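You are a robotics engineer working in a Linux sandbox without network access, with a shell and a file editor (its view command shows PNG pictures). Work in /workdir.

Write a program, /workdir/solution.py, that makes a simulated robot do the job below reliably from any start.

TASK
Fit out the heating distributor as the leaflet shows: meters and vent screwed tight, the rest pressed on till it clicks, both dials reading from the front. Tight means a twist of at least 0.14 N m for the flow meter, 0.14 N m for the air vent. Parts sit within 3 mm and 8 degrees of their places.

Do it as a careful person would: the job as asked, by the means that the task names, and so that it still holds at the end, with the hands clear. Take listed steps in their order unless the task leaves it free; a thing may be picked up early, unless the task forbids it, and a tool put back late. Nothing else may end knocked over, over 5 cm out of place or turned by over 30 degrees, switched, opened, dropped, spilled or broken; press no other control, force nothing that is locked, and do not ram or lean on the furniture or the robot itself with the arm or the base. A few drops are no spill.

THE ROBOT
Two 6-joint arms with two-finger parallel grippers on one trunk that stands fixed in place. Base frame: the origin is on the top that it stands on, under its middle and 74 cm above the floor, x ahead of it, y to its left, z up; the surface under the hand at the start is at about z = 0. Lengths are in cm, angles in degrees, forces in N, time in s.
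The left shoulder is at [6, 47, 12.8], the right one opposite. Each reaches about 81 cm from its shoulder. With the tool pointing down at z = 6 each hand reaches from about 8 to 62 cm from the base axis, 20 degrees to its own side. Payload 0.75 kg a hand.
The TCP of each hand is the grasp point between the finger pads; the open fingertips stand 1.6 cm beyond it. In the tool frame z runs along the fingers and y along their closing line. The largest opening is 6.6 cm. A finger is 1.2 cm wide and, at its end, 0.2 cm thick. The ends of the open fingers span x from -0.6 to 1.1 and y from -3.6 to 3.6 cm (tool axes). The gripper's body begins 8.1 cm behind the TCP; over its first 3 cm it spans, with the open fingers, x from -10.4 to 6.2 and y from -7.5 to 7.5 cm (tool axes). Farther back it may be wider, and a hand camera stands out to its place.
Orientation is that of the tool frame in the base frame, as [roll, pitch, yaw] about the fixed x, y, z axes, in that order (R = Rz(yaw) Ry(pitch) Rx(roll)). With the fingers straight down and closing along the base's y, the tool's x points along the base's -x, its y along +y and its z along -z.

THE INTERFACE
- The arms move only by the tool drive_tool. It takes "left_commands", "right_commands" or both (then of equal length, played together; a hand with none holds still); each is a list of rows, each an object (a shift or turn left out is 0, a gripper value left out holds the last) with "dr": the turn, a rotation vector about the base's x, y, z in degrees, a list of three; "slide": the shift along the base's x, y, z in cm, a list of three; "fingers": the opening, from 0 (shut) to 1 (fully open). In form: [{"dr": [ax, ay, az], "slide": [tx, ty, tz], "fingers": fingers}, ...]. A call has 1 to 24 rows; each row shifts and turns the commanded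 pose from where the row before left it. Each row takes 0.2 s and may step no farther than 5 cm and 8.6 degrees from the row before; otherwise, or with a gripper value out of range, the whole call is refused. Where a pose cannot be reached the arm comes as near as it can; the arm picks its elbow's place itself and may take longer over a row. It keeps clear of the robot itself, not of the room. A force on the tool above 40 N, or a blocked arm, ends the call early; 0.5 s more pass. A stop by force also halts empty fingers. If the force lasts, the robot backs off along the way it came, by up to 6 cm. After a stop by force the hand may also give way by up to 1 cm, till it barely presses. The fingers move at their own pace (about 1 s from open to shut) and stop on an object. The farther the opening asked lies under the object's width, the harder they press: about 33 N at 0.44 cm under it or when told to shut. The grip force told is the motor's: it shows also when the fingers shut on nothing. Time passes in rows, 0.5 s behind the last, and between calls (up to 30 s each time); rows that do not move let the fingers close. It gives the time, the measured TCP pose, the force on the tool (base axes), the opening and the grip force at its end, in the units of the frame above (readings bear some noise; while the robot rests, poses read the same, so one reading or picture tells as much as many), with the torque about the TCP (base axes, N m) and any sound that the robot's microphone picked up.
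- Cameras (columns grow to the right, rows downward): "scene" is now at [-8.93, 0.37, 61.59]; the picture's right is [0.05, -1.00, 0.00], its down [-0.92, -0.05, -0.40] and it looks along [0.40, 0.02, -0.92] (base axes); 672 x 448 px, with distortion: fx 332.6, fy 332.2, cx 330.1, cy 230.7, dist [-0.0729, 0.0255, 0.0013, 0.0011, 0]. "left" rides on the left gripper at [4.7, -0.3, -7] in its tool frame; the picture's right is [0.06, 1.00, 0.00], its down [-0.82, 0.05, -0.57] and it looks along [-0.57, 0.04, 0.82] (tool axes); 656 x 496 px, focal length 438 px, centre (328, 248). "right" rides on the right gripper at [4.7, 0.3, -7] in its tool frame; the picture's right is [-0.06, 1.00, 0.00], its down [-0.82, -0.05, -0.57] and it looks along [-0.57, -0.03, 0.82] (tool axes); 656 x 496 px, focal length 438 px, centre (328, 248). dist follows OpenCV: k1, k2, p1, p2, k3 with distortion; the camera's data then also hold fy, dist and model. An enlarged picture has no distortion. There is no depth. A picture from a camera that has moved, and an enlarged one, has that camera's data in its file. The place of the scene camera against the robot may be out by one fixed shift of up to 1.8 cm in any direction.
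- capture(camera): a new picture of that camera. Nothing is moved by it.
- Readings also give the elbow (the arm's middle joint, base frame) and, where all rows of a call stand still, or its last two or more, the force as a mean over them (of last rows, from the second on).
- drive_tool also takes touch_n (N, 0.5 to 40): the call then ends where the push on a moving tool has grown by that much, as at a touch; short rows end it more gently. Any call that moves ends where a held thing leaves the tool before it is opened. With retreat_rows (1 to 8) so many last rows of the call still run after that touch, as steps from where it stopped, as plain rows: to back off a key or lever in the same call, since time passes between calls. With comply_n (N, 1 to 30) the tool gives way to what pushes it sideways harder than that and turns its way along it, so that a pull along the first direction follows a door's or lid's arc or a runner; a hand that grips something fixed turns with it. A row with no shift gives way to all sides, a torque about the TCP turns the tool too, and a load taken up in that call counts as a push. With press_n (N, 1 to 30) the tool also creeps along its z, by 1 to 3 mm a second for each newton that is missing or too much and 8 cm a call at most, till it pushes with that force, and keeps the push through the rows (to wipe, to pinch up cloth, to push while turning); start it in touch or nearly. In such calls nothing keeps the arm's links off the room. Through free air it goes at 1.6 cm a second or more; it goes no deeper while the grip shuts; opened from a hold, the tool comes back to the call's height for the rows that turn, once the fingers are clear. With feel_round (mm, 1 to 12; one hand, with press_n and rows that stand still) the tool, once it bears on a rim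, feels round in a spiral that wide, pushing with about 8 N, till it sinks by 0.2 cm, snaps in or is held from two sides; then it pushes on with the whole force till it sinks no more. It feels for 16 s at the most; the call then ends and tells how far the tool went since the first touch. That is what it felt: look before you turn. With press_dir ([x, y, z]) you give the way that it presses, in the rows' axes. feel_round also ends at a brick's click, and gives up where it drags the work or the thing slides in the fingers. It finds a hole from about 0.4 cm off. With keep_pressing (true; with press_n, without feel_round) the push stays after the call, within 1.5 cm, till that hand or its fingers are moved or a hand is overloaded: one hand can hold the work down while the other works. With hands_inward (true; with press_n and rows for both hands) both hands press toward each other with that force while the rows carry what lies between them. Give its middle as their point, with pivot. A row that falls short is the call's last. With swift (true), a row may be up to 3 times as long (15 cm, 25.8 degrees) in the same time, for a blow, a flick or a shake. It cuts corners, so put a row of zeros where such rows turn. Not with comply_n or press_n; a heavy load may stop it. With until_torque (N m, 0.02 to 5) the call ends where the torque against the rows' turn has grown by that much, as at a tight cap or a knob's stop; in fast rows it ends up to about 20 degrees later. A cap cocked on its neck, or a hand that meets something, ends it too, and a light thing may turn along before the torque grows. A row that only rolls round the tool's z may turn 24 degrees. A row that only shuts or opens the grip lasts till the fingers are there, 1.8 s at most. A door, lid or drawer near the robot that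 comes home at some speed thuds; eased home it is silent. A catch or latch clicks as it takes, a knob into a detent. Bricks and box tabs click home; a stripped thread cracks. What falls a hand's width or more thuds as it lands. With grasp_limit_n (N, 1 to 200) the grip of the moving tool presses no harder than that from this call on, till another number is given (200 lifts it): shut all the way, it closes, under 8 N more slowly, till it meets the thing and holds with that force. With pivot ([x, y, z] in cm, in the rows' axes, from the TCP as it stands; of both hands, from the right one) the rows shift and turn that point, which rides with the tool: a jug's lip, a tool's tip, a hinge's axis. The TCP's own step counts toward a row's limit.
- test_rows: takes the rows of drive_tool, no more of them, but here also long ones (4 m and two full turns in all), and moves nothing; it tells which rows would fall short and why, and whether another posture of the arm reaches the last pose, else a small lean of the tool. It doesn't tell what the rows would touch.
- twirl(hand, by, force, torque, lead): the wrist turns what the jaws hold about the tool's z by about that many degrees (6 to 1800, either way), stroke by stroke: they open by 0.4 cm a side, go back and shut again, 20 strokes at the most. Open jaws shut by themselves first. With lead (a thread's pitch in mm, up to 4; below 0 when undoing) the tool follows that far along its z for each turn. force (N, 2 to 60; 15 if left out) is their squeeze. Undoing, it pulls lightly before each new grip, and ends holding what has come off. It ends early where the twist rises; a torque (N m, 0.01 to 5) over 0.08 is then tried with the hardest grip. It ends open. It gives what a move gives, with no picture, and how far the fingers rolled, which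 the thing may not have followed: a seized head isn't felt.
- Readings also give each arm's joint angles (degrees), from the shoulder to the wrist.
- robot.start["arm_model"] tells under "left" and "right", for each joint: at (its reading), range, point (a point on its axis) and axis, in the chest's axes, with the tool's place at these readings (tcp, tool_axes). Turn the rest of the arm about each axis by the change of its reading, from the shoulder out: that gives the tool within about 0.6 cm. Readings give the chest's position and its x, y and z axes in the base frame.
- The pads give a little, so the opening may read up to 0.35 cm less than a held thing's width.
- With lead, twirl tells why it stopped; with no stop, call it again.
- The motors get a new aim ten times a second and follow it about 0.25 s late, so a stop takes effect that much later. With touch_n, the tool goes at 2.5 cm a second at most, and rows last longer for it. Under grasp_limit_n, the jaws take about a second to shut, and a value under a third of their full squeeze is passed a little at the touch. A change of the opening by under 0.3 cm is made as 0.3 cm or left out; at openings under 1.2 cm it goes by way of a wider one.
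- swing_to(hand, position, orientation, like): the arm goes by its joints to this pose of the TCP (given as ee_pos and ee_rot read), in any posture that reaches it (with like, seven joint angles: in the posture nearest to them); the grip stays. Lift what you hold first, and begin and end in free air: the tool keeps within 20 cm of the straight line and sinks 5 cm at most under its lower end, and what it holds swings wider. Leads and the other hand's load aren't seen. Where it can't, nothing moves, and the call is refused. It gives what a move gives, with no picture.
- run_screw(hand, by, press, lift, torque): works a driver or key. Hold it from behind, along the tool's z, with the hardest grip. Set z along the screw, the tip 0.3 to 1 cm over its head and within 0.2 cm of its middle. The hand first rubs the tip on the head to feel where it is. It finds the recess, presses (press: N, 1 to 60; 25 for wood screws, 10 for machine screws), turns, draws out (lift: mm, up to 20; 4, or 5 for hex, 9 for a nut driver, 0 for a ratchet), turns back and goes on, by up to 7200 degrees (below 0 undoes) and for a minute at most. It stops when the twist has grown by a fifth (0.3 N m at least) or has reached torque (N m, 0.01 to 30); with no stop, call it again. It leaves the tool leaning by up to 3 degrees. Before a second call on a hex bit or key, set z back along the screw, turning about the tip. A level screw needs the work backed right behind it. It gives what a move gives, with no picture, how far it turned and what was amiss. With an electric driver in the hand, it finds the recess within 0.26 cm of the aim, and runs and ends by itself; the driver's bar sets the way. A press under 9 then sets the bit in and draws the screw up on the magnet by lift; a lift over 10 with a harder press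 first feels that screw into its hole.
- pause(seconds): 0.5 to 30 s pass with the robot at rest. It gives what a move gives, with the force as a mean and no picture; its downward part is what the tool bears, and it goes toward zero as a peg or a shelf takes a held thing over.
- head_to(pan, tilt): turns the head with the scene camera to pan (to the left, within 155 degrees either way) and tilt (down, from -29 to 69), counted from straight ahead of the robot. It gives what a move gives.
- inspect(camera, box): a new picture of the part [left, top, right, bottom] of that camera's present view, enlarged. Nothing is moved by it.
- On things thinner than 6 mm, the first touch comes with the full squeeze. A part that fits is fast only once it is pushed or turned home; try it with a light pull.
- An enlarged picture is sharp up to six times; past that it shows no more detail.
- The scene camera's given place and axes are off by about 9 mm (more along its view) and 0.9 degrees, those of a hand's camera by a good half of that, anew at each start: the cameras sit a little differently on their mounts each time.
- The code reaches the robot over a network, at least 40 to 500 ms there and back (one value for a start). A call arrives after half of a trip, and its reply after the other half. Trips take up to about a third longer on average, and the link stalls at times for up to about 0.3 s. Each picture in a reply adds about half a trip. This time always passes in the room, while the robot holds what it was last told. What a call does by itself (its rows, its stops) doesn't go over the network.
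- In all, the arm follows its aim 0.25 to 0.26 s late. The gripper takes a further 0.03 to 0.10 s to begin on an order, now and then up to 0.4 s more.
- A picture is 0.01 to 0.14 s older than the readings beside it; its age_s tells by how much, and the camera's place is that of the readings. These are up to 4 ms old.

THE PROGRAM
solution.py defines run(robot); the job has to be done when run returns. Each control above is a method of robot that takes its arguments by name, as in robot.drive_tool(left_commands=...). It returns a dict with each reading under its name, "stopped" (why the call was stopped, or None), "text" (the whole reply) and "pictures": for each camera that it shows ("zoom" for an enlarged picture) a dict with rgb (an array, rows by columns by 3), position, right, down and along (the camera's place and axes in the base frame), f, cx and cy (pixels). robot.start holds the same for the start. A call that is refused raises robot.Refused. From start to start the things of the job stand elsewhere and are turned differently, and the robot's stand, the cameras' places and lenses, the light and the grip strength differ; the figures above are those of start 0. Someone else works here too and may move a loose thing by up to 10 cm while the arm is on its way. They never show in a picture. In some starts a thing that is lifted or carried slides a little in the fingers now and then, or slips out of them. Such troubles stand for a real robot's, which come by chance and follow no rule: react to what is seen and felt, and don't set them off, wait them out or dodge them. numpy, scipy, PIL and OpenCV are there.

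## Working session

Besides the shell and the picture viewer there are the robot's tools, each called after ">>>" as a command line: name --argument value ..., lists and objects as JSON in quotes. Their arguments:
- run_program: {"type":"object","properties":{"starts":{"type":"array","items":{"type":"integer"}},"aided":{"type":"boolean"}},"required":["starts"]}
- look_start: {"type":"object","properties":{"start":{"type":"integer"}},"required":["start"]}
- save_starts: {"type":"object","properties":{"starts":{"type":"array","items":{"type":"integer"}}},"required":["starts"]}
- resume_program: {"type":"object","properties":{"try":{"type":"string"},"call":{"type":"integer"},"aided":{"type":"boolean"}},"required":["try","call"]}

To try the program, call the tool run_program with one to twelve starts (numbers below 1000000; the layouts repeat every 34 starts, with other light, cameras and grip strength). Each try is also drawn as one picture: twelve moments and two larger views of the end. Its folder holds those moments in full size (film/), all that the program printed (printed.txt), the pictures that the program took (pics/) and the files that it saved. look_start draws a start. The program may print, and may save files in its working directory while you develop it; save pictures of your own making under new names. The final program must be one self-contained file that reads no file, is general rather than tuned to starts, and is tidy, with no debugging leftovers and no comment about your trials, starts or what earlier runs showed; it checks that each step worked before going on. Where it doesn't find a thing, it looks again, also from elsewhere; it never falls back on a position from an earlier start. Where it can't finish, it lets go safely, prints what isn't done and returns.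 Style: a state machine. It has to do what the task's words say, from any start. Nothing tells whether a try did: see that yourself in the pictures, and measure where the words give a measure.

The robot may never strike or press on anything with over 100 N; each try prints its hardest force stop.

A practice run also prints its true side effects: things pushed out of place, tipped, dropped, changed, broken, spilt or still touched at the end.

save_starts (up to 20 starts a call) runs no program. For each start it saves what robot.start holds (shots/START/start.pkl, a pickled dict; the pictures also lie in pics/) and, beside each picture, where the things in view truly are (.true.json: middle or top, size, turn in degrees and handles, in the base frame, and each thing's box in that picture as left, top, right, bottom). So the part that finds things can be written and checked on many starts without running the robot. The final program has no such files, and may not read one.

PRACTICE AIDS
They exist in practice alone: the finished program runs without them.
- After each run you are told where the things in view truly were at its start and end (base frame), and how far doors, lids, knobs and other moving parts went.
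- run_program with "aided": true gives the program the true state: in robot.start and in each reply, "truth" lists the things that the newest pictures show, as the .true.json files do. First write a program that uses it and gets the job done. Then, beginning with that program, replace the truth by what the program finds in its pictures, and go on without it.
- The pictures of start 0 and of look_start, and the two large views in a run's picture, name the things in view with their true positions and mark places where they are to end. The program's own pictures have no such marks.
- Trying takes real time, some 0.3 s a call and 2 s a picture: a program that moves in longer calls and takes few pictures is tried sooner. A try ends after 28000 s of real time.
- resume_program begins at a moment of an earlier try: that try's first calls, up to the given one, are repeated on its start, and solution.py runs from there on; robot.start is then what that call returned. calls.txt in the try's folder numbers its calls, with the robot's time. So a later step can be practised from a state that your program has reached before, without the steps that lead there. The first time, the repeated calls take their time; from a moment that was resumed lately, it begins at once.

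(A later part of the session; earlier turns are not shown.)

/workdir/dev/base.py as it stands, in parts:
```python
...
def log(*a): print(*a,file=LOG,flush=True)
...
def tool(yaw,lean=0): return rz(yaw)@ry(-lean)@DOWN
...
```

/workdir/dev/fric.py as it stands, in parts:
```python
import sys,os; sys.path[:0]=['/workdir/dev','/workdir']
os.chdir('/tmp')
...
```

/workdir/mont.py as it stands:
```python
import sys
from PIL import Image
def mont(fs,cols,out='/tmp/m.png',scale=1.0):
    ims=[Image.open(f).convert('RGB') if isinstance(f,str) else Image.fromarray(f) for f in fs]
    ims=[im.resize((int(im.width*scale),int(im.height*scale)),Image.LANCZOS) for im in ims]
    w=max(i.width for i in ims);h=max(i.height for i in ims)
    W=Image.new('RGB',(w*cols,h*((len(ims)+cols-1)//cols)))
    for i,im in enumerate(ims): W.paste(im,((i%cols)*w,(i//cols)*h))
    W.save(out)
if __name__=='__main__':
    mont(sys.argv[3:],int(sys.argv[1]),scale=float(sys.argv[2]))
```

```bash
cd /workdir; cat > src/a_geometry.py <<'E'
import itertools
from collections import namedtuple
from dataclasses import dataclass, field

import cv2
import numpy as np
from scipy.spatial import ConvexHull
from scipy.spatial.transform import Rotation

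cv2.setNumThreads(1)

# ------------------------------------------------------------------ geometry
# Lengths are in cm and angles in degrees. A pose is a 4 x 4 matrix; a twist is a shift
# and a turn (a rotation vector) about the pose's own origin.

X, Y, Z = np.eye(3)


def length(v):
    return np.linalg.norm(v, axis=-1)


def unit(v):
    v = np.asarray(v, float)
    return v / np.maximum(length(v), 1e-12)[..., None]


def angle(a, b):
    return np.degrees(np.arccos(np.clip(np.sum(unit(a) * unit(b), -1), -1, 1)))


def bearing(v):
    return np.degrees(np.arctan2(v[..., 1], v[..., 0]))


def wrap(degrees):
    return (degrees + 180) % 360 - 180


def turn(vector):
    return cv2.Rodrigues(np.radians(np.asarray(vector, float)))[0]


def turn_of(matrix):
    return Rotation.from_matrix(matrix).as_rotvec(degrees=True)


def turn_between(a, b):
    """The shortest turn that takes direction a to direction b."""
    axis = np.cross(a, b)
    if length(axis) < 1e-9:
        axis = np.cross(a, X if abs(a[0]) < 0.9 else Y)
    return turn(unit(axis) * angle(a, b))


def about(axis, degrees):
    """Poses turned about axis 0, 1 or 2, for one angle or an array of them."""
    a = np.radians(degrees)
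    i, j = (axis + 1) % 3, (axis + 2) % 3
    result = np.zeros(np.shape(a) + (4, 4))
    result[..., 3, 3] = result[..., axis, axis] = 1
    result[..., i, i] = result[..., j, j] = np.cos(a)
    result[..., j, i] = np.sin(a)
    result[..., i, j] = -result[..., j, i]
    return result


def pose(position=(0, 0, 0), axes=np.eye(3)):
    result = np.eye(4)
    result[:3, :3], result[:3, 3] = axes, position
    return result


def along_axis(position, axis):
    return pose(position, turn_between(Z, unit(axis)))


def inverse(frame):
    return pose(-frame[:3, :3].T @ frame[:3, 3], frame[:3, :3].T)


def place(frame, points):
    return np.asarray(points, float) @ frame[:3, :3].T + frame[:3, 3]


def shifted(frame, shift):
    result = frame.copy()
    result[..., :3, 3] += shift
    return result


def nudged(frame, twist):
    return pose(frame[:3, 3] + twist[:3], turn(twist[3:]) @ frame[:3, :3])


def twist_to(frame, goal):
    return np.r_[goal[:3, 3] - frame[:3, 3], turn_of(goal[:3, :3] @ frame[:3, :3].T)]


def certainty(spread, axes=np.eye(3)):
    """The information matrix of a twist with these standard deviations along the axes."""
    both = np.kron(np.eye(2), axes)
    return both @ np.diag(1 / np.square(spread)) @ both.T


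def line(a, b, spacing):
    return np.linspace(a, b, max(2, int(np.ceil(length(np.subtract(a, b)) / spacing)) + 1))


# -------------------------------------------------------------------- solids

class Lathe:
    """A solid of turned pieces, each (origin, axis, profile).

    A profile lists (radius, height, paint) corners; the paint is that of the band to the
    next corner. Pieces that are only round by approximation come under `rough`: they
    hide and block, but give no edges.
    """

    def __init__(self, pieces, rough=(), spacing=0.2):
        bands, paints, points, tangents, limbs = [], [], [], [], []
        for index, (origin, axis, profile) in enumerate([*pieces, *rough]):
            frame, sharp = along_axis(origin, axis), index < len(pieces)
            for (r0, h0, paint), (r1, h1, _) in zip(profile, profile[1:]):
                bands.append([*origin, *frame[:3, 2], r0, h0, r1, h1 + 1e-3 * (h0 == h1)])
                paints.append(paint)
                limbs.append(round(abs(h1 - h0) / spacing) * sharp)
            for radius, height in dict.fromkeys(c[:2] for c in profile if c[0] > 0 and sharp):
                spokes = about(2, np.linspace(0, 360, 6 + int(6 * radius / spacing), endpoint=False))
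                points.append(place(frame, spokes[:, :3, 0] * radius + Z * height))
                tangents.append(spokes[:, :3, 1] @ frame[:3, :3].T)
        self.bands, self.paints = np.array(bands), np.array(paints)
        self.rim_points, self.rim_tangents = np.vstack(points), np.vstack(tangents)
        self.limb_band = np.repeat(np.arange(len(bands)), limbs)
        self.limb_share = np.concatenate([(np.arange(n) + 0.5) / max(n, 1) for n in limbs])
        self.walls = self.bands[np.abs(self.bands[:, 9] - self.bands[:, 7]) > 0.01]
        ends = np.vstack([self.bands[:, :3] + self.bands[:, 3:6] * self.bands[:, [k]] for k in (7, 9)])
        self.middle = (ends.min(0) + ends.max(0)) / 2
        self.size = np.hypot(length(ends - self.middle), np.r_[self.bands[:, 6], self.bands[:, 8]]).max()

    def edges(self, eye):
        """Points and directions of the rims and of the outlines as seen from the eye."""
        band = self.bands[self.limb_band]
        origin, axis, (r0, h0, r1, h1) = band[:, :3], band[:, 3:6], band[:, 6:].T
        height = np.sum((eye - origin) * axis, 1)
        out = eye - origin - height[:, None] * axis
        slope, rise = (r1 - r0) / (h1 - h0), self.limb_share * (h1 - h0)
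        cos = (r0 + slope * (height - h0)) / np.maximum(length(out), 1e-6)
        sin, keep = np.sqrt(1 - np.minimum(cos ** 2, 1)), np.abs(cos) < 0.99
        points, tangents = [self.rim_points], [self.rim_tangents]
        for side in (1, -1):
            spoke = cos[:, None] * unit(out) + side * sin[:, None] * np.cross(axis, unit(out))
            centre = origin + axis * (h0 + rise)[:, None]
            points.append((centre + spoke * (r0 + slope * rise)[:, None])[keep])
            tangents.append(unit(axis + spoke * slope[:, None])[keep])
        return np.vstack(points), np.vstack(tangents)

    def meet(self, eye, rays):
        """How far each unit ray from the eye goes till it meets each band."""
        origin, axis, (r0, h0, r1, h1) = self.bands[:, :3], self.bands[:, 3:6], self.bands[:, 6:].T
        offset, slope = eye - origin, (r1 - r0) / (h1 - h0)
        height = np.sum(offset * axis, 1)
        radius = r0 + slope * (height - h0)
        climb = rays @ axis.T
        a = 1 - climb ** 2 * (1 + slope ** 2)
        b = rays @ offset.T - climb * (height + slope * radius)
        square = b * b - a * (np.sum(offset ** 2, 1) - height ** 2 - radius ** 2)
        ray, band = np.nonzero((square > 0) & (a != 0))
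        a, b, root = a[ray, band], b[ray, band], np.sqrt(square[ray, band])
        found = np.full(len(ray), np.inf)
        for t in ((-b - root) / a, (-b + root) / a):
            share = (height[band] + t * climb[ray, band] - h0[band]) / (h1 - h0)[band]
            found = np.where((share >= 0) & (share <= 1) & (t > 0) & (t < found), t, found)
        result = np.full(climb.shape, np.inf)
        result[ray, band] = found
        return result

    def depth(self, eye, rays):
        return self.meet(eye, rays).min(1)

    def distance(self, points):
        """How far points are from the solid, with its holes counted as filled."""
        origin, axis, (r0, h0, r1, h1) = self.walls[:, :3], self.walls[:, 3:6], self.walls[:, 6:].T
        height = points @ axis.T - np.sum(origin * axis, 1)
        square = np.sum(points ** 2, 1)[:, None] - 2 * points @ origin.T + np.sum(origin ** 2, 1)
        out = np.sqrt(np.maximum(square - height ** 2, 0)) - np.maximum(r0, r1)
        over = np.abs(height - (h0 + h1) / 2) - np.abs(h1 - h0) / 2
        outside = np.hypot(np.maximum(out, 0), np.maximum(over, 0))
        return (outside + np.minimum(np.maximum(out, over), 0)).min(1)


class Block:
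    """A convex solid, given by its corners."""

    def __init__(self, corners):
        self.corners = np.array(corners, float)
        self.planes = np.unique(ConvexHull(self.corners).equations.round(6), axis=0)
        self.middle = (self.corners.min(0) + self.corners.max(0)) / 2
        self.size = length(self.corners - self.middle).max()

    def depth(self, eye, rays):
        closing = rays @ self.planes[:, :3].T
        t = -(self.planes[:, :3] @ eye + self.planes[:, 3]) / np.where(closing == 0, 1e-12, closing)
        enter, leave = np.where(closing < 0, t, 0).max(1), np.where(closing >= 0, t, np.inf).min(1)
        return np.where(enter < leave, enter, np.inf)

    def distance(self, points):
        return (points @ self.planes[:, :3].T + self.planes[:, 3]).max(1)


def box(xs, ys, zs):
    return Block(list(itertools.product(xs, ys, zs)))


class Wire:
    """Straight edges, each given by its two ends."""

    def __init__(self, segments, spacing):
        runs = [line(a, b, spacing) for a, b in segments]
        self.points = np.vstack(runs)
        self.tangents = np.vstack([np.tile(unit(run[-1] - run[0]), (len(run), 1)) for run in runs])

    def edges(self, eye):
        return self.points, self.tangents

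    def depth(self, eye, rays):
        return np.full(len(rays), np.inf)


Body = namedtuple("Body", "solid pose")


def first_hit(bodies, eye, rays):
    """How far each unit ray from the eye goes till it meets one of the bodies."""
    nearest = np.full(len(rays), np.inf)
    for solid, frame in bodies:
        middle = place(frame, solid.middle) - eye
        near = np.flatnonzero(middle @ middle - np.maximum(rays @ middle, 0) ** 2 < solid.size ** 2)
        if len(near):
            depth = solid.depth(place(inverse(frame), eye), rays[near] @ frame[:3, :3])
            nearest[near] = np.minimum(nearest[near], depth)
    return nearest


def gaps(bodies, points, limit=2.5):
    """Each point's distance from the nearest body, up to a limit."""
    flat = points.reshape(-1, 3)
    result = np.full(len(flat), limit)
    low, high = flat.min(0), flat.max(0)
    for solid, frame in bodies:
        middle, reach = place(frame, solid.middle), solid.size + limit
        if length(middle - np.clip(middle, low, high)) < reach:
            near = np.flatnonzero(np.sum((flat - middle) ** 2, 1) < reach ** 2)
            if len(near):
                result[near] = np.minimum(result[near], solid.distance(place(inverse(frame), flat[near])))
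    return result.reshape(points.shape[:-1])


E
cat > src/c_vision.py <<'E'
# -------------------------------------------------------------- edge fitting

Fit = namedtuple("Fit", "pose support count information")


class View:
    """A picture, the true pose of its camera, and the bodies of the robot that block it."""

    def __init__(self, picture, camera, blockers=()):
        self.rgb, self.camera, self.blockers = picture["rgb"], camera, list(blockers)
        self.focal = picture["f"]
        self.centre = np.array([picture["cx"], picture["cy"]], float) - 0.5
        if np.any(picture.get("dist", 0)):
            ideal = np.array([[self.focal, 0, self.centre[0]], [0, self.focal, self.centre[1]], [0, 0, 1]])
            lens = ideal.copy()
            lens[1, 1] = picture.get("fy", self.focal)
            self.rgb = cv2.undistort(self.rgb, lens, np.array(picture["dist"], float), None, ideal)
        self.size = np.array(self.rgb.shape[1::-1])
        self.tone = cv2.GaussianBlur(np.log(self.rgb.astype(np.float32) + 25), (0, 0), 0.7)

    @property
    def eye(self):
        return self.camera[:3, 3]

    def pixels(self, points):
        local = place(inverse(self.camera), points)
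        return local[..., :2] / np.maximum(local[..., 2:], 1e-3) * self.focal + self.centre

    def rays(self, pixels):
        flat = (np.asarray(pixels, float) - self.centre) / self.focal
        return unit(np.concatenate([flat, np.ones_like(flat[..., :1])], -1)) @ self.camera[:3, :3].T

    def at_height(self, pixels, height):
        rays = self.rays(pixels)
        return self.eye + rays * ((height - self.eye[2]) / np.minimum(rays[..., 2], -1e-3))[..., None]

    def scale(self, point):
        """Pixels per cm at a point."""
        return self.focal / max((point - self.eye) @ self.camera[:3, 2], 1.0)

    def shows(self, points, others=(), border=4):
        pixels, span = self.pixels(points), length(points - self.eye)
        seen = np.all((pixels > border) & (pixels < self.size - 1 - border), 1)
        rays = unit(points[seen] - self.eye)
        seen[seen] = first_hit([*self.blockers, *others], self.eye, rays) > span[seen] - 0.25
        return seen

    def open_edges(self, solid, frame, others):
        """The edge samples of a solid that nothing hides, in the solid's own frame."""
        eye = place(inverse(frame), self.eye)
        points, tangents = solid.edges(eye)
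        seen = self.shows(place(frame, points), others)
        points, tangents = points[seen], tangents[seen]
        seen = solid.depth(eye, unit(points - eye)) > length(points - eye) - 0.25
        return points[seen], tangents[seen]

    def outline(self, frame, points, tangents):
        """Pixels and normals of edge samples, and how a twist moves them along the normals."""
        world = place(frame, points)
        pixels = self.pixels(world)
        run = unit(self.pixels(place(frame, points + 1e-3 * tangents)) - pixels)
        normals = np.c_[-run[:, 1], run[:, 0]]
        depth = (world - self.eye) @ self.camera[:3, 2]
        slope = np.c_[normals * self.focal, -np.sum(normals * (pixels - self.centre), 1)]
        slope = slope @ self.camera[:3, :3].T / depth[:, None]
        return pixels, normals, np.c_[slope, np.radians(np.cross(world - frame[:3, 3], slope))]

    def steps_across(self, pixels, normals, reach):
        """Offsets and weights of the colour steps along each normal."""
        offsets = np.arange(-reach - 2, reach + 3)
        side, strip = np.c_[normals[:, 1], -normals[:, 0]], 0
        for k in (-1.5, 0, 1.5):
            grid = (pixels + k * side)[:, None] + offsets[None, :, None] * normals[:, None]
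            strip = strip + cv2.remap(self.tone, grid.astype(np.float32), None, cv2.INTER_LINEAR,
                                      borderMode=cv2.BORDER_REPLICATE)
        step = length(strip[:, 2:] - strip[:, :-2]) / 6
        a, b, c = step[:, :-2], step[:, 1:-1], step[:, 2:]
        peak = (b >= a) & (b > c)
        fine = np.where(peak, 0.5 * (a - c) / np.minimum(a - 2 * b + c, -1e-9), 0)
        return offsets[2:-2] + fine, np.where(peak, b ** 2 / (b ** 2 + 0.05 ** 2), 0)

    def refine(self, solid, expected, prior, others=(), start=None, widths=(3, 2, 1.4, 1, 1)):
        """Draws the solid's edges onto the picture's, held to the expected pose by the prior."""
        frame = expected if start is None else start
        for stage, width in enumerate(widths):
            if stage in (0, len(widths) - 2):
                points, tangents = self.open_edges(solid, frame, others)
                if len(points) < 15:
                    return Fit(frame, 0.0, 0, np.zeros((6, 6)))
            pixels, normals, motion = self.outline(frame, points, tangents)
            offsets, weights = self.steps_across(pixels, normals, int(2.5 * width + 2))
            astray, twist = twist_to(expected, frame), np.zeros(6)
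            for _ in range(5):
                pull = weights * np.exp(-0.5 * ((offsets - (motion @ twist)[:, None]) / width) ** 2)
                total = pull.sum(1)
                weighted = motion.T * (total / (total + 0.3) / (6 * width ** 2))
                information = weighted @ motion
                aims = np.sum(pull * offsets, 1) / (total + 1e-9)
                twist = np.linalg.solve(information + prior, weighted @ aims - prior @ astray)
            frame = nudged(frame, twist)
        return Fit(frame, np.minimum(total, 1).mean(), len(points), information)

    def guesses(self, solid, frame, others, reach, spins=(0,), zooms=(1,)):
        """Poses near this one whose edges best match the picture's edge directions."""
        points, tangents = self.open_edges(solid, frame, others)
        if len(points) < 15:
            return []
        small = cv2.pyrDown(self.tone)
        gx, gy = cv2.Sobel(small, -1, 1, 0) / 8, cv2.Sobel(small, -1, 0, 1) / 8
        grain = np.dstack([np.sum(gx * gx - gy * gy, 2), np.sum(2 * gx * gy, 2)])
        grain = cv2.GaussianBlur(grain / (length(grain)[..., None] + 0.06 ** 2), (0, 0), 1.0)
        reach, rim = int(reach / 2) + 1, 30
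        grain = np.pad(grain.astype(np.float32), [(reach + rim,) * 2] * 2 + [(0, 0)])
        middle = place(frame, points).mean(0)
        ray, found = middle - self.eye, []
        for spin, zoom in itertools.product(spins, zooms):
            trial = pose(self.eye + ray * zoom, turn(unit(ray) * spin)) @ shifted(frame, -middle)
            pixels, normals, _ = self.outline(trial, points, tangents)
            cells = np.clip(np.round(pixels / 2).astype(int) + rim, 0, self.size // 2 + 2 * rim - 1)
            low, high = cells.min(0), cells.max(0) + 1
            stamp = np.zeros((*(high - low)[::-1], 2), np.float32)
            np.add.at(stamp, tuple((cells - low).T[::-1]),
                      np.c_[normals[:, 0] ** 2 - normals[:, 1] ** 2, 2 * normals[:, 0] * normals[:, 1]])
            window = grain[low[1]:high[1] + 2 * reach, low[0]:high[0] + 2 * reach]
            _, best, _, where = cv2.minMaxLoc(cv2.matchTemplate(window, stamp, cv2.TM_CCORR))
            aim = self.rays(self.pixels(middle) + 2.0 * (np.array(where) - reach))
            found.append((best, pose(self.eye, turn_between(unit(ray), aim)) @ shifted(trial, -self.eye)))
        return [guess for _, guess in sorted(found, key=lambda pair: -pair[0])[:3]]

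    def locate(self, solid, expected, prior, others=()):
        """Fits a solid, searching as widely as the prior leaves open."""
        points, tangents = self.open_edges(solid, expected, others)
        if len(points) < 15:
            return Fit(expected, 0.0, 0, np.zeros((6, 6)))
        motion, spread = self.outline(expected, points, tangents)[2], np.linalg.inv(prior)
        reach = 3 * np.sqrt(np.percentile(np.sum(motion @ spread * motion, 1), 80))
        starts = [expected] if reach < 40 else []
        if reach > 6:
            wide = reach > 40
            starts += self.guesses(solid, expected, others, min(reach, 120),
                                   (-6, -4, -2, 0, 2, 4, 6) if wide else (0,), (0.96, 1, 1.04) if wide else (1,))
        fits = [self.refine(solid, expected, prior, others, start) for start in starts]
        return max(fits, key=lambda fit: fit.support * min(1, fit.count / len(points)))


E
cat > src/d_kinematics.py <<'E'
# ---------------------------------------------------------------- kinematics
# Joints: waist, shoulder, elbow, forearm roll, wrist pitch, wrist roll.

HANDS = ("left", "right")
SHOULDER = {"left": np.array([6, 47, 12.8]), "right": np.array([6, -47, 12.8])}
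UPPER_ARM, FOREARM, HAND_LENGTH, UPPER_ARM_BEND = 30.585, 30.0, 19.97, 11.227
JOINT_LOW = np.array([-170, -98, 22, -165, 8, -168])
JOINT_HIGH = np.array([170, 66, 172, 165, 121, 168])
POINTING_DOWN = about(1, 180)


def links(hand, joints):
    """The poses of elbow, wrist and tool, for one set of joint angles or many."""
    q = np.moveaxis(np.asarray(joints, float), -1, 0)
    elbow = pose(SHOULDER[hand]) @ about(2, q[0]) @ about(1, q[1] + UPPER_ARM_BEND) @ pose(Z * UPPER_ARM)
    wrist = elbow @ about(1, q[2] - 90 - UPPER_ARM_BEND) @ pose(X * FOREARM) @ about(0, q[3])
    return elbow, wrist, wrist @ about(1, q[4] + 90) @ about(2, q[5]) @ pose(Z * HAND_LENGTH)


def tool_at(hand, joints):
    return links(hand, joints)[2]


def joints_for(hand, tool):
    """The elbow-up joint angles for tool poses; out of reach, the elbow comes out straight."""
    wrist = tool[..., :3, 3] - HAND_LENGTH * tool[..., :3, 2] - SHOULDER[hand]
    span = length(wrist)
    rise = np.arccos(np.clip((UPPER_ARM ** 2 + span ** 2 - FOREARM ** 2) / (2 * UPPER_ARM * span), -1, 1))
    fold = np.arccos(np.clip((span ** 2 - UPPER_ARM ** 2 - FOREARM ** 2) / (2 * UPPER_ARM * FOREARM), -1, 1))
    waist = bearing(wrist)
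    shoulder = angle(wrist, Z) - np.degrees(rise) - UPPER_ARM_BEND
    elbow = np.degrees(fold) + UPPER_ARM_BEND
    rest = np.swapaxes(about(2, waist) @ about(1, shoulder + elbow), -1, -2) @ tool
    roll = np.degrees(np.arctan2(rest[..., 1, 2], rest[..., 0, 2]))
    pitch = np.degrees(np.arccos(np.clip(rest[..., 2, 2], -1, 1)))
    spin = np.degrees(np.arctan2(rest[..., 2, 1], -rest[..., 2, 0]))
    return np.stack([waist, shoulder, elbow, roll, pitch, spin], -1)


def joint_margin(joints):
    return np.minimum(joints - JOINT_LOW, JOINT_HIGH - joints).min(-1)


def jacobian(hand, joints):
    """The tool's twist per degree of each joint."""
    tools = tool_at(hand, joints + np.vstack([np.zeros(6), np.eye(6) * 0.01]))
    return np.array([twist_to(tools[0], tool) for tool in tools[1:]]).T / 0.01


def read_pose(reply, hand):
    axes = Rotation.from_euler("xyz", reply[hand + "_ee_rot"], degrees=True).as_matrix()
    return pose(reply[hand + "_ee_pos"], axes)


def camera_pose(picture):
    u, _, vt = np.linalg.svd(np.array([picture["right"], picture["down"], picture["along"]]).T)
    return pose(picture["position"], u @ vt)


# --------------------------------------------------------------- calibration

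class Calibration:
    """A Kalman filter over what is unknown at a start, fed by pictures of the distributor.

    Its state holds each arm's joint offsets and camera mount error, the scene camera's
    error, and the distributor's x, y and yaw.
    """

    OFFSETS = {"left": slice(0, 6), "right": slice(6, 12)}
    MOUNT = {"left": slice(12, 18), "right": slice(18, 24), "scene": slice(24, 30)}
    SITE = slice(30, 33)
    READING_NOISE = np.diag(np.square([0.02, 0.02, 0.03, 0.07, 0.07, 0.07]))

    def __init__(self, start):
        joints, mount = [0.6, 0.6, 0.8, 2.0, 2.0, 2.5], [0.4] * 3 + [0.4] * 3
        self.state = np.zeros(33)
        self.spread = np.diag(np.square(joints * 2 + mount * 2 + [1.2] * 3 + [0.7] * 3 + [2.0] * 3))
        self.nominal = {hand: inverse(read_pose(start, hand)) @ camera_pose(start["pictures"][hand])
                        for hand in HANDS}

    def offsets(self, hand):
        return self.state[self.OFFSETS[hand]]

    def mount(self, hand, state=None):
        return nudged(self.nominal[hand], (self.state if state is None else state)[self.MOUNT[hand]])

    def camera(self, name, told, state=None):
        """A camera's true pose from its arm's read joints or, for the scene camera, its told pose."""
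        state = self.state if state is None else state
        if name == "scene":
            return told @ nudged(np.eye(4), state[self.MOUNT[name]])
        return tool_at(name, told + state[self.OFFSETS[name]]) @ self.mount(name, state)

    def distributor(self, state=None):
        x, y, yaw = (self.state if state is None else state)[self.SITE]
        return pose((x, y, 0)) @ about(2, yaw)

    def set_distributor(self, frame, doubt):
        self.state[self.SITE] = *frame[:2, 3], bearing(frame[:3, 0])
        self.spread[self.SITE] = self.spread[:, self.SITE] = 0
        self.loosen(doubt)

    def loosen(self, doubt):
        """Allows for the distributor having shifted by about this much."""
        self.spread[self.SITE, self.SITE] += np.diag(np.square([doubt, doubt, 3 * doubt]))

    def slopes(self, predict, state):
        base = predict(state)
        turns = np.array([predict(state + step) for step in np.eye(len(state)) * 1e-4])
        spin = Rotation.from_matrix(turns[:, :3, :3] @ base[:3, :3].T).as_rotvec(degrees=True)
        return base, np.c_[turns[:, :3, 3] - base[:3, 3], spin].T / 1e-4

    def observe(self, view, solid, predict, noise, others=(), least=0.5):
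        """Fits a solid whose apparent pose depends on the state, and learns from the fit."""
        expected, slopes = self.slopes(predict, self.state)
        fit = view.locate(solid, expected, np.linalg.inv(slopes @ self.spread @ slopes.T + noise), others)
        if fit.support < least or fit.count < 120:
            return None
        noise = noise + np.linalg.inv(fit.information + 1e-3 * np.eye(6))
        state = self.state
        for _ in range(3):
            surprise = twist_to(expected, fit.pose) + slopes @ (state - self.state)
            weight = np.linalg.inv(slopes @ self.spread @ slopes.T + noise)
            gain = self.spread @ slopes.T @ weight
            state, shrink = self.state + gain @ surprise, gain @ slopes
            if np.abs(gain @ surprise).max() < 0.2:
                break
            expected, slopes = self.slopes(predict, state)
        if surprise @ weight @ surprise > 40:
            return None
        self.state, self.spread = state, self.spread - shrink @ self.spread
        self.spread = (self.spread + self.spread.T) / 2
        return fit

    def see_distributor(self, view, name, told, others=()):
        """Learns from the distributor in a view and moves the view's camera to match it."""
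        camera, site = view.camera, self.distributor()
        near = view.at_height(view.centre, PORT_TOP) - site[:3, 3]
        lever = np.eye(6)
        lever[:3, 3:] = np.radians(np.cross(np.eye(3), near))
        fit = self.observe(view, DISTRIBUTOR,
                           lambda state: camera @ inverse(self.camera(name, told, state)) @ self.distributor(state),
                           lever @ self.READING_NOISE @ lever.T, others)
        if fit:
            move = self.distributor() @ inverse(fit.pose)
            view.camera = move @ camera
            if name != "scene":
                view.blockers = [Body(solid, move @ frame) for solid, frame in view.blockers]
        return fit

    def see_fingers(self, picture, hand):
        """Learns the camera's place on the hand from the edges of the open fingers."""
        view = View(picture, self.mount(hand))
        noise = np.diag(np.square([0.02, 0.02, 0.03, 0.2, 0.2, 0.2]))
        return self.observe(view, OPEN_FINGER_EDGES, lambda state: view.camera @ inverse(self.mount(hand, state)),
                            noise, least=0.4)


E
cat > src/b_models.py <<'E'
# -------------------------------------------------------------------- models

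FULL_OPENING, FINGERTIP, PAD_MIDDLE = 6.6, 1.6, 0.35
FINGER_CORNERS = np.array([(-0.05, 0, 1.6), (0.8, 0, 1.6), (-0.05, 0.15, 1.6), (0.8, 0.15, 1.6),
                           (-2.4, 0.45, -4.7), (-2.4, 0.9, -4.7), (1.9, 0.45, -4.7), (1.9, 3.6, -4.7)])
KNUCKLE_CORNERS = np.array([(2.15, 0.4, -4.1), (2.15, 3.5, -4.1), (2.75, 0.45, -4.6), (2.75, 4.0, -4.6),
                            (2.75, 0.45, -8.1), (2.75, 4.2, -8.1), (1.2, 0.45, -8.1), (1.2, 4.2, -8.1),
                            (1.2, 0.4, -4.1), (1.2, 3.5, -4.1)])
FINGER_BLOCKS = {side: [Block(corners * [1, side, 1]) for corners in (FINGER_CORNERS, KNUCKLE_CORNERS)]
                 for side in (1, -1)}
OPEN_FINGER_EDGES = Wire([(np.multiply(a, [1, side, 1]), np.multiply(b, [1, side, 1])) for side in (1, -1) for a, b in [
    ((0.75, 3.3, 1.6), (0.0, 3.3, 1.6)),
    ((-0.1, 3.31, 1.45), (-1.78, 3.74, -3.0)),
    ((0.82, 3.45, 1.5), (1.56, 5.82, -3.0))]], 0.06)


def finger_bodies(tool, opening):
    return [Body(block, tool @ pose(Y * side * opening / 2)) for side in (1, -1) for block in FINGER_BLOCKS[side]]


# The distributor's frame: x along the bars away from the dials, y toward the red bar, z from the table.
BAR_Y, BAR_Z, PORT_TOP, VALVE_SHOULDER, SOCKET_TOP = 3.6, 5.8, 9.0, 8.05, 9.8
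CIRCUIT_X, VENT_X, SOCKET_X = (-7.1, -1.6, 3.9, 9.4), 14.8, -12.8


def distributor_solid(p=dict(bz=5.8,br=1.7,bend=16.33,hexx=-14.48,b0=-11.48,b1=-10.8,c1=-9.79,c2=12.1,cw=0.68,cr=1.87,sr=1.1,sc=0.58,sh=0.4,sd=0.18,
        pr=1.6,pz=9.0,pc=0.85,ph=0.66,pd=0.2,vr=1.5,vz=8.05,tr=1.0,tz=9.2,tc=0.15,td=0.15,by=3.6,sx=-12.8,vx=14.8)):
    pieces, rough = [], []
    bz=p['bz']
    for y in (p['by'], -p['by']):
        bar = (0, y, bz)
        pieces.append((bar, X, [(p['br'], x, "") for x in (p['hexx'], p['b0'], p['b1'], p['bend'])] + [(0, p['bend'], "")]))
        for x in (p['c1'], p['c2']):
            pieces.append((bar, X, [(0, x - p['cw'], ""), (p['cr'], x - p['cw'], ""), (p['cr'], x + p['cw'], ""), (0, x + p['cw'], "")]))
        pieces.append(((p['sx'], y, 0), Z, [(p['sr'], bz, ""), (p['sr'], SOCKET_TOP, ""), (p['sc'], SOCKET_TOP, ""), (p['sh'], 9.8-p['sd'], ""), (0, 9.8-p['sd'], "")]))
        rough.append((bar, X, [(0, -16.4, ""), (2.1, -16.4, ""), (2.1, -14.55, ""), (0, -14.55, "")]))
    for x in (*CIRCUIT_X, p['vx']):
        pieces.append(((x, p['by'], 0), Z, [(p['pr'], bz, ""), (p['pr'], p['pz'], ""), (p['pc'], p['pz'], ""), (p['ph'], p['pz']-p['pd'], ""), (0, p['pz']-p['pd'], "")]))
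    for x in CIRCUIT_X:
        pieces.append(((x, -p['by'], 0), Z, [(p['vr'], bz, ""), (p['vr'], p['vz'], ""), (p['tr'], p['vz'], ""), (p['tr'], p['tz']-p['td'], ""), (p['tr']-p['tc'], p['tz'], ""), (0, p['tz'], "")]))
    return Lathe(pieces, rough, spacing=0.25)


DISTRIBUTOR = distributor_solid()

E
cat > dev/lib.py <<'E'
import sys,glob,pickle,time,json
sys.path.insert(0,'/workdir')
for _f in sorted(glob.glob('/workdir/src/*.py')): exec(compile(open(_f).read(),_f,'exec'))
from mont import mont
np.set_printoptions(precision=2,suppress=True,linewidth=170)
def draw(v,solid,T,others=(),img=None,scale=1,col=(0,255,0)):
    P,_=v.open_edges(solid,T,others); uv=v.pixels(place(T,P))
    if img is None: img=cv2.resize(v.rgb,None,fx=scale,fy=scale,interpolation=cv2.INTER_CUBIC)
    for u in (uv+0.5)*scale-0.5: cv2.circle(img,(int(u[0]*16),int(u[1]*16)),12,col,-1,cv2.LINE_AA,4)
    return img
def oldview(cal,pic):
    if pic['cam']=='scene': told=camera_pose(pic); return View(pic,cal.camera('scene',told)),told
    h=pic['hand']; q=joints_for(h,pose(pic['tp'],pic['tR']))
    return View(pic,cal.camera(h,q),finger_bodies(tool_at(h,q+cal.offsets(h)),pic['w'])),q
def bundle(make,p,free,items,widths,reg=1.0):
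    """items: [view,pose,prior,expected,others]"""
    for sg in widths:
        S=make(p); Ss=[make({**p,k:p[k]+1e-7}) for k in free]
        A=np.eye(len(free))*reg; b=np.zeros(len(free)); scs=[]
        for it in items:
            v,T,prior,T0,oth=it; f=v.refine(S,T0,prior,oth,T,(sg,sg)); T=it[1]=f.pose; scs.append(f.support)
            if f.count<20: continue
            eye=place(inverse(T),v.eye); P,D=S.edges(eye); ok=v.shows(place(T,P),oth)&(S.depth(eye,unit(P-eye))>length(P-eye)-0.25)
            uv,nn,J=v.outline(T,P[ok],D[ok]); off,w=v.steps_across(uv,nn,int(2.5*sg+2))
            e=w*np.exp(-0.5*(off/sg)**2); tot=e.sum(1); tgt=(e*off).sum(1)/(tot+1e-9); W=tot/(tot+0.3)/6/sg**2; K=[]
            for s2 in Ss:
                P2=s2.edges(eye)[0]
                K.append(((v.pixels(place(T,P2[ok]))-uv)*nn).sum(1)/1e-7 if len(P2)==len(P) else np.zeros(ok.sum()))
            K=np.clip(np.array(K).T,-500,500); H=(J.T*W)@J+prior; C=(K.T*W)@J
            A+=(K.T*W)@K-C@np.linalg.solve(H,C.T); b+=(K.T*W)@tgt-C@np.linalg.solve(H,(J.T*W)@tgt-prior@twist_to(T0,T))
        for k,x in zip(free,np.linalg.solve(A,b)): p[k]+=1.2*x
    return np.mean(scs)
E
cat > dev/t_cal.py <<'E'
from lib import *
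out={}; ims=[]
for s in (0,2,3):
    d=pickle.load(open(f'/workdir/runs/007_start{s}/data.pkl','rb')); st=pickle.load(open(f'/workdir/shots/{s}/start.pkl','rb'))
    cal=Calibration(st); cal.set_distributor(pose([*d['D']['centre'][:2],0],turn(Z*d['D']['yaw'])),1.0); t=time.time(); sup=[]
    for i in [53]+[j for k in range(26) for j in (k,k+26)]:
        pic=d['pics'][i]; v,told=oldview(cal,pic); c0=v.camera
        f=cal.see_distributor(v,pic['cam'],told); sup.append(round(f.support,2) if f else None)
        if s==2 and i in (2,3,4,5,6,10,20,28,29,30,31,32,46): print(i,f and (f.count,twist_to(c0@pose(Z*11),v.camera@pose(Z*11))))
    print(s,time.time()-t,sum(x is None for x in sup),np.mean([x for x in sup if x]))
    print(cal.state[:30].reshape(5,6),cal.state[30:],d['D']['centre'],np.sqrt(np.diag(cal.spread))[[0,1,2,3,4,5,12,13,14,30,31]]); out[s]=(cal.state,cal.spread)
pickle.dump(out,open('/workdir/dev/cals.pkl','wb'))
E
cd dev; export OMP_NUM_THREADS=1; python3 t_cal.py
```

```text
0 2.711855411529541 0 0.7033962264150945
[[ 0.04  0.19 -0.17 -1.43  0.41  0.67]
 [ 0.53  0.28  0.09 -2.65  1.63 -1.19]
 [ 0.17 -0.09 -0.65  0.13 -0.    0.05]
 [ 0.32 -0.16  0.42 -0.   -0.19  0.01]
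 [-0.84 -0.45 -0.27 -0.34 -0.5   0.07]] [ 29.7    5.74 -91.05] [30.1, 6.0, 5.5] [0.04 0.04 0.05 0.02 0.04 0.39 0.01 0.04 0.02 0.03 0.02]
2 (708, array([-0.08,  0.02,  0.02,  0.03, -0.13,  0.07]))
28 (556, array([-0.11, -0.13,  0.08,  0.11,  0.12, -0.08]))
3 (657, array([-0.04, -0.05,  0.01, -0.05, -0.07,  0.14]))
29 (857, array([-0.08,  0.02,  0.02,  0.08,  0.07, -0.04]))
4 (1522, array([-0.02,  0.04,  0.1 , -0.07,  0.01, -0.02]))
30 (1847, array([ 0.06, -0.06, -0.03, -0.31,  0.23,  0.03]))
5 (1396, array([-0.01,  0.03, -0.02,  0.11,  0.09,  0.01]))
31 (1165, array([ 0.01, -0.01, -0.01,  0.01,  0.09, -0.01]))
6 (423, array([-0.03, -0.  ,  0.05, -0.1 , -0.02,  0.01]))
32 (596, array([0.02, 0.01, 0.02, 0.02, 0.01, 0.  ]))
10 (417, array([-0.01, -0.  ,  0.03,  0.01,  0.03, -0.01]))
20 (1170, array([-0.  ,  0.  , -0.01,  0.02,  0.04,  0.02]))
46 (960, array([ 0.02, -0.02,  0.01,  0.02,  0.04, -0.01]))
2 2.97786808013916 0 0.739245283018868
[[ 0.   -0.27  0.13  0.48  1.36 -2.55]
 [ 0.04 -0.58  0.29  0.88  0.08  4.33]
 [-0.12 -0.03 -0.24  0.01 -0.33 -0.04]
 [-0.48 -0.05  0.46 -0.25  0.19  0.07]
 [ 0.9  -0.91 -0.13 -0.06  1.24 -0.81]] [ 31.12  -4.1  -89.75] [31.5, -4.4, 5.5] [0.03 0.05 0.06 0.02 0.04 0.4  0.01 0.03 0.02 0.03 0.02]
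3 2.6339399814605713 0 0.7292452830188679
[[ 0.28 -0.16 -0.12 -1.36  0.12  0.88]
 [ 0.21  0.35 -0.24 -1.07  0.88 -2.31]
 [-0.57  0.07 -0.06 -0.2  -0.38  0.09]
 [-0.54 -0.06  0.2  -0.11  0.5  -0.07]
 [-0.08  1.13 -0.52  0.42  0.06  0.2 ]] [ 31.38  -5.4  -90.01] [31.5, -5.4, 5.5] [0.03 0.05 0.05 0.02 0.04 0.39 0.01 0.03 0.02 0.03 0.02]
```

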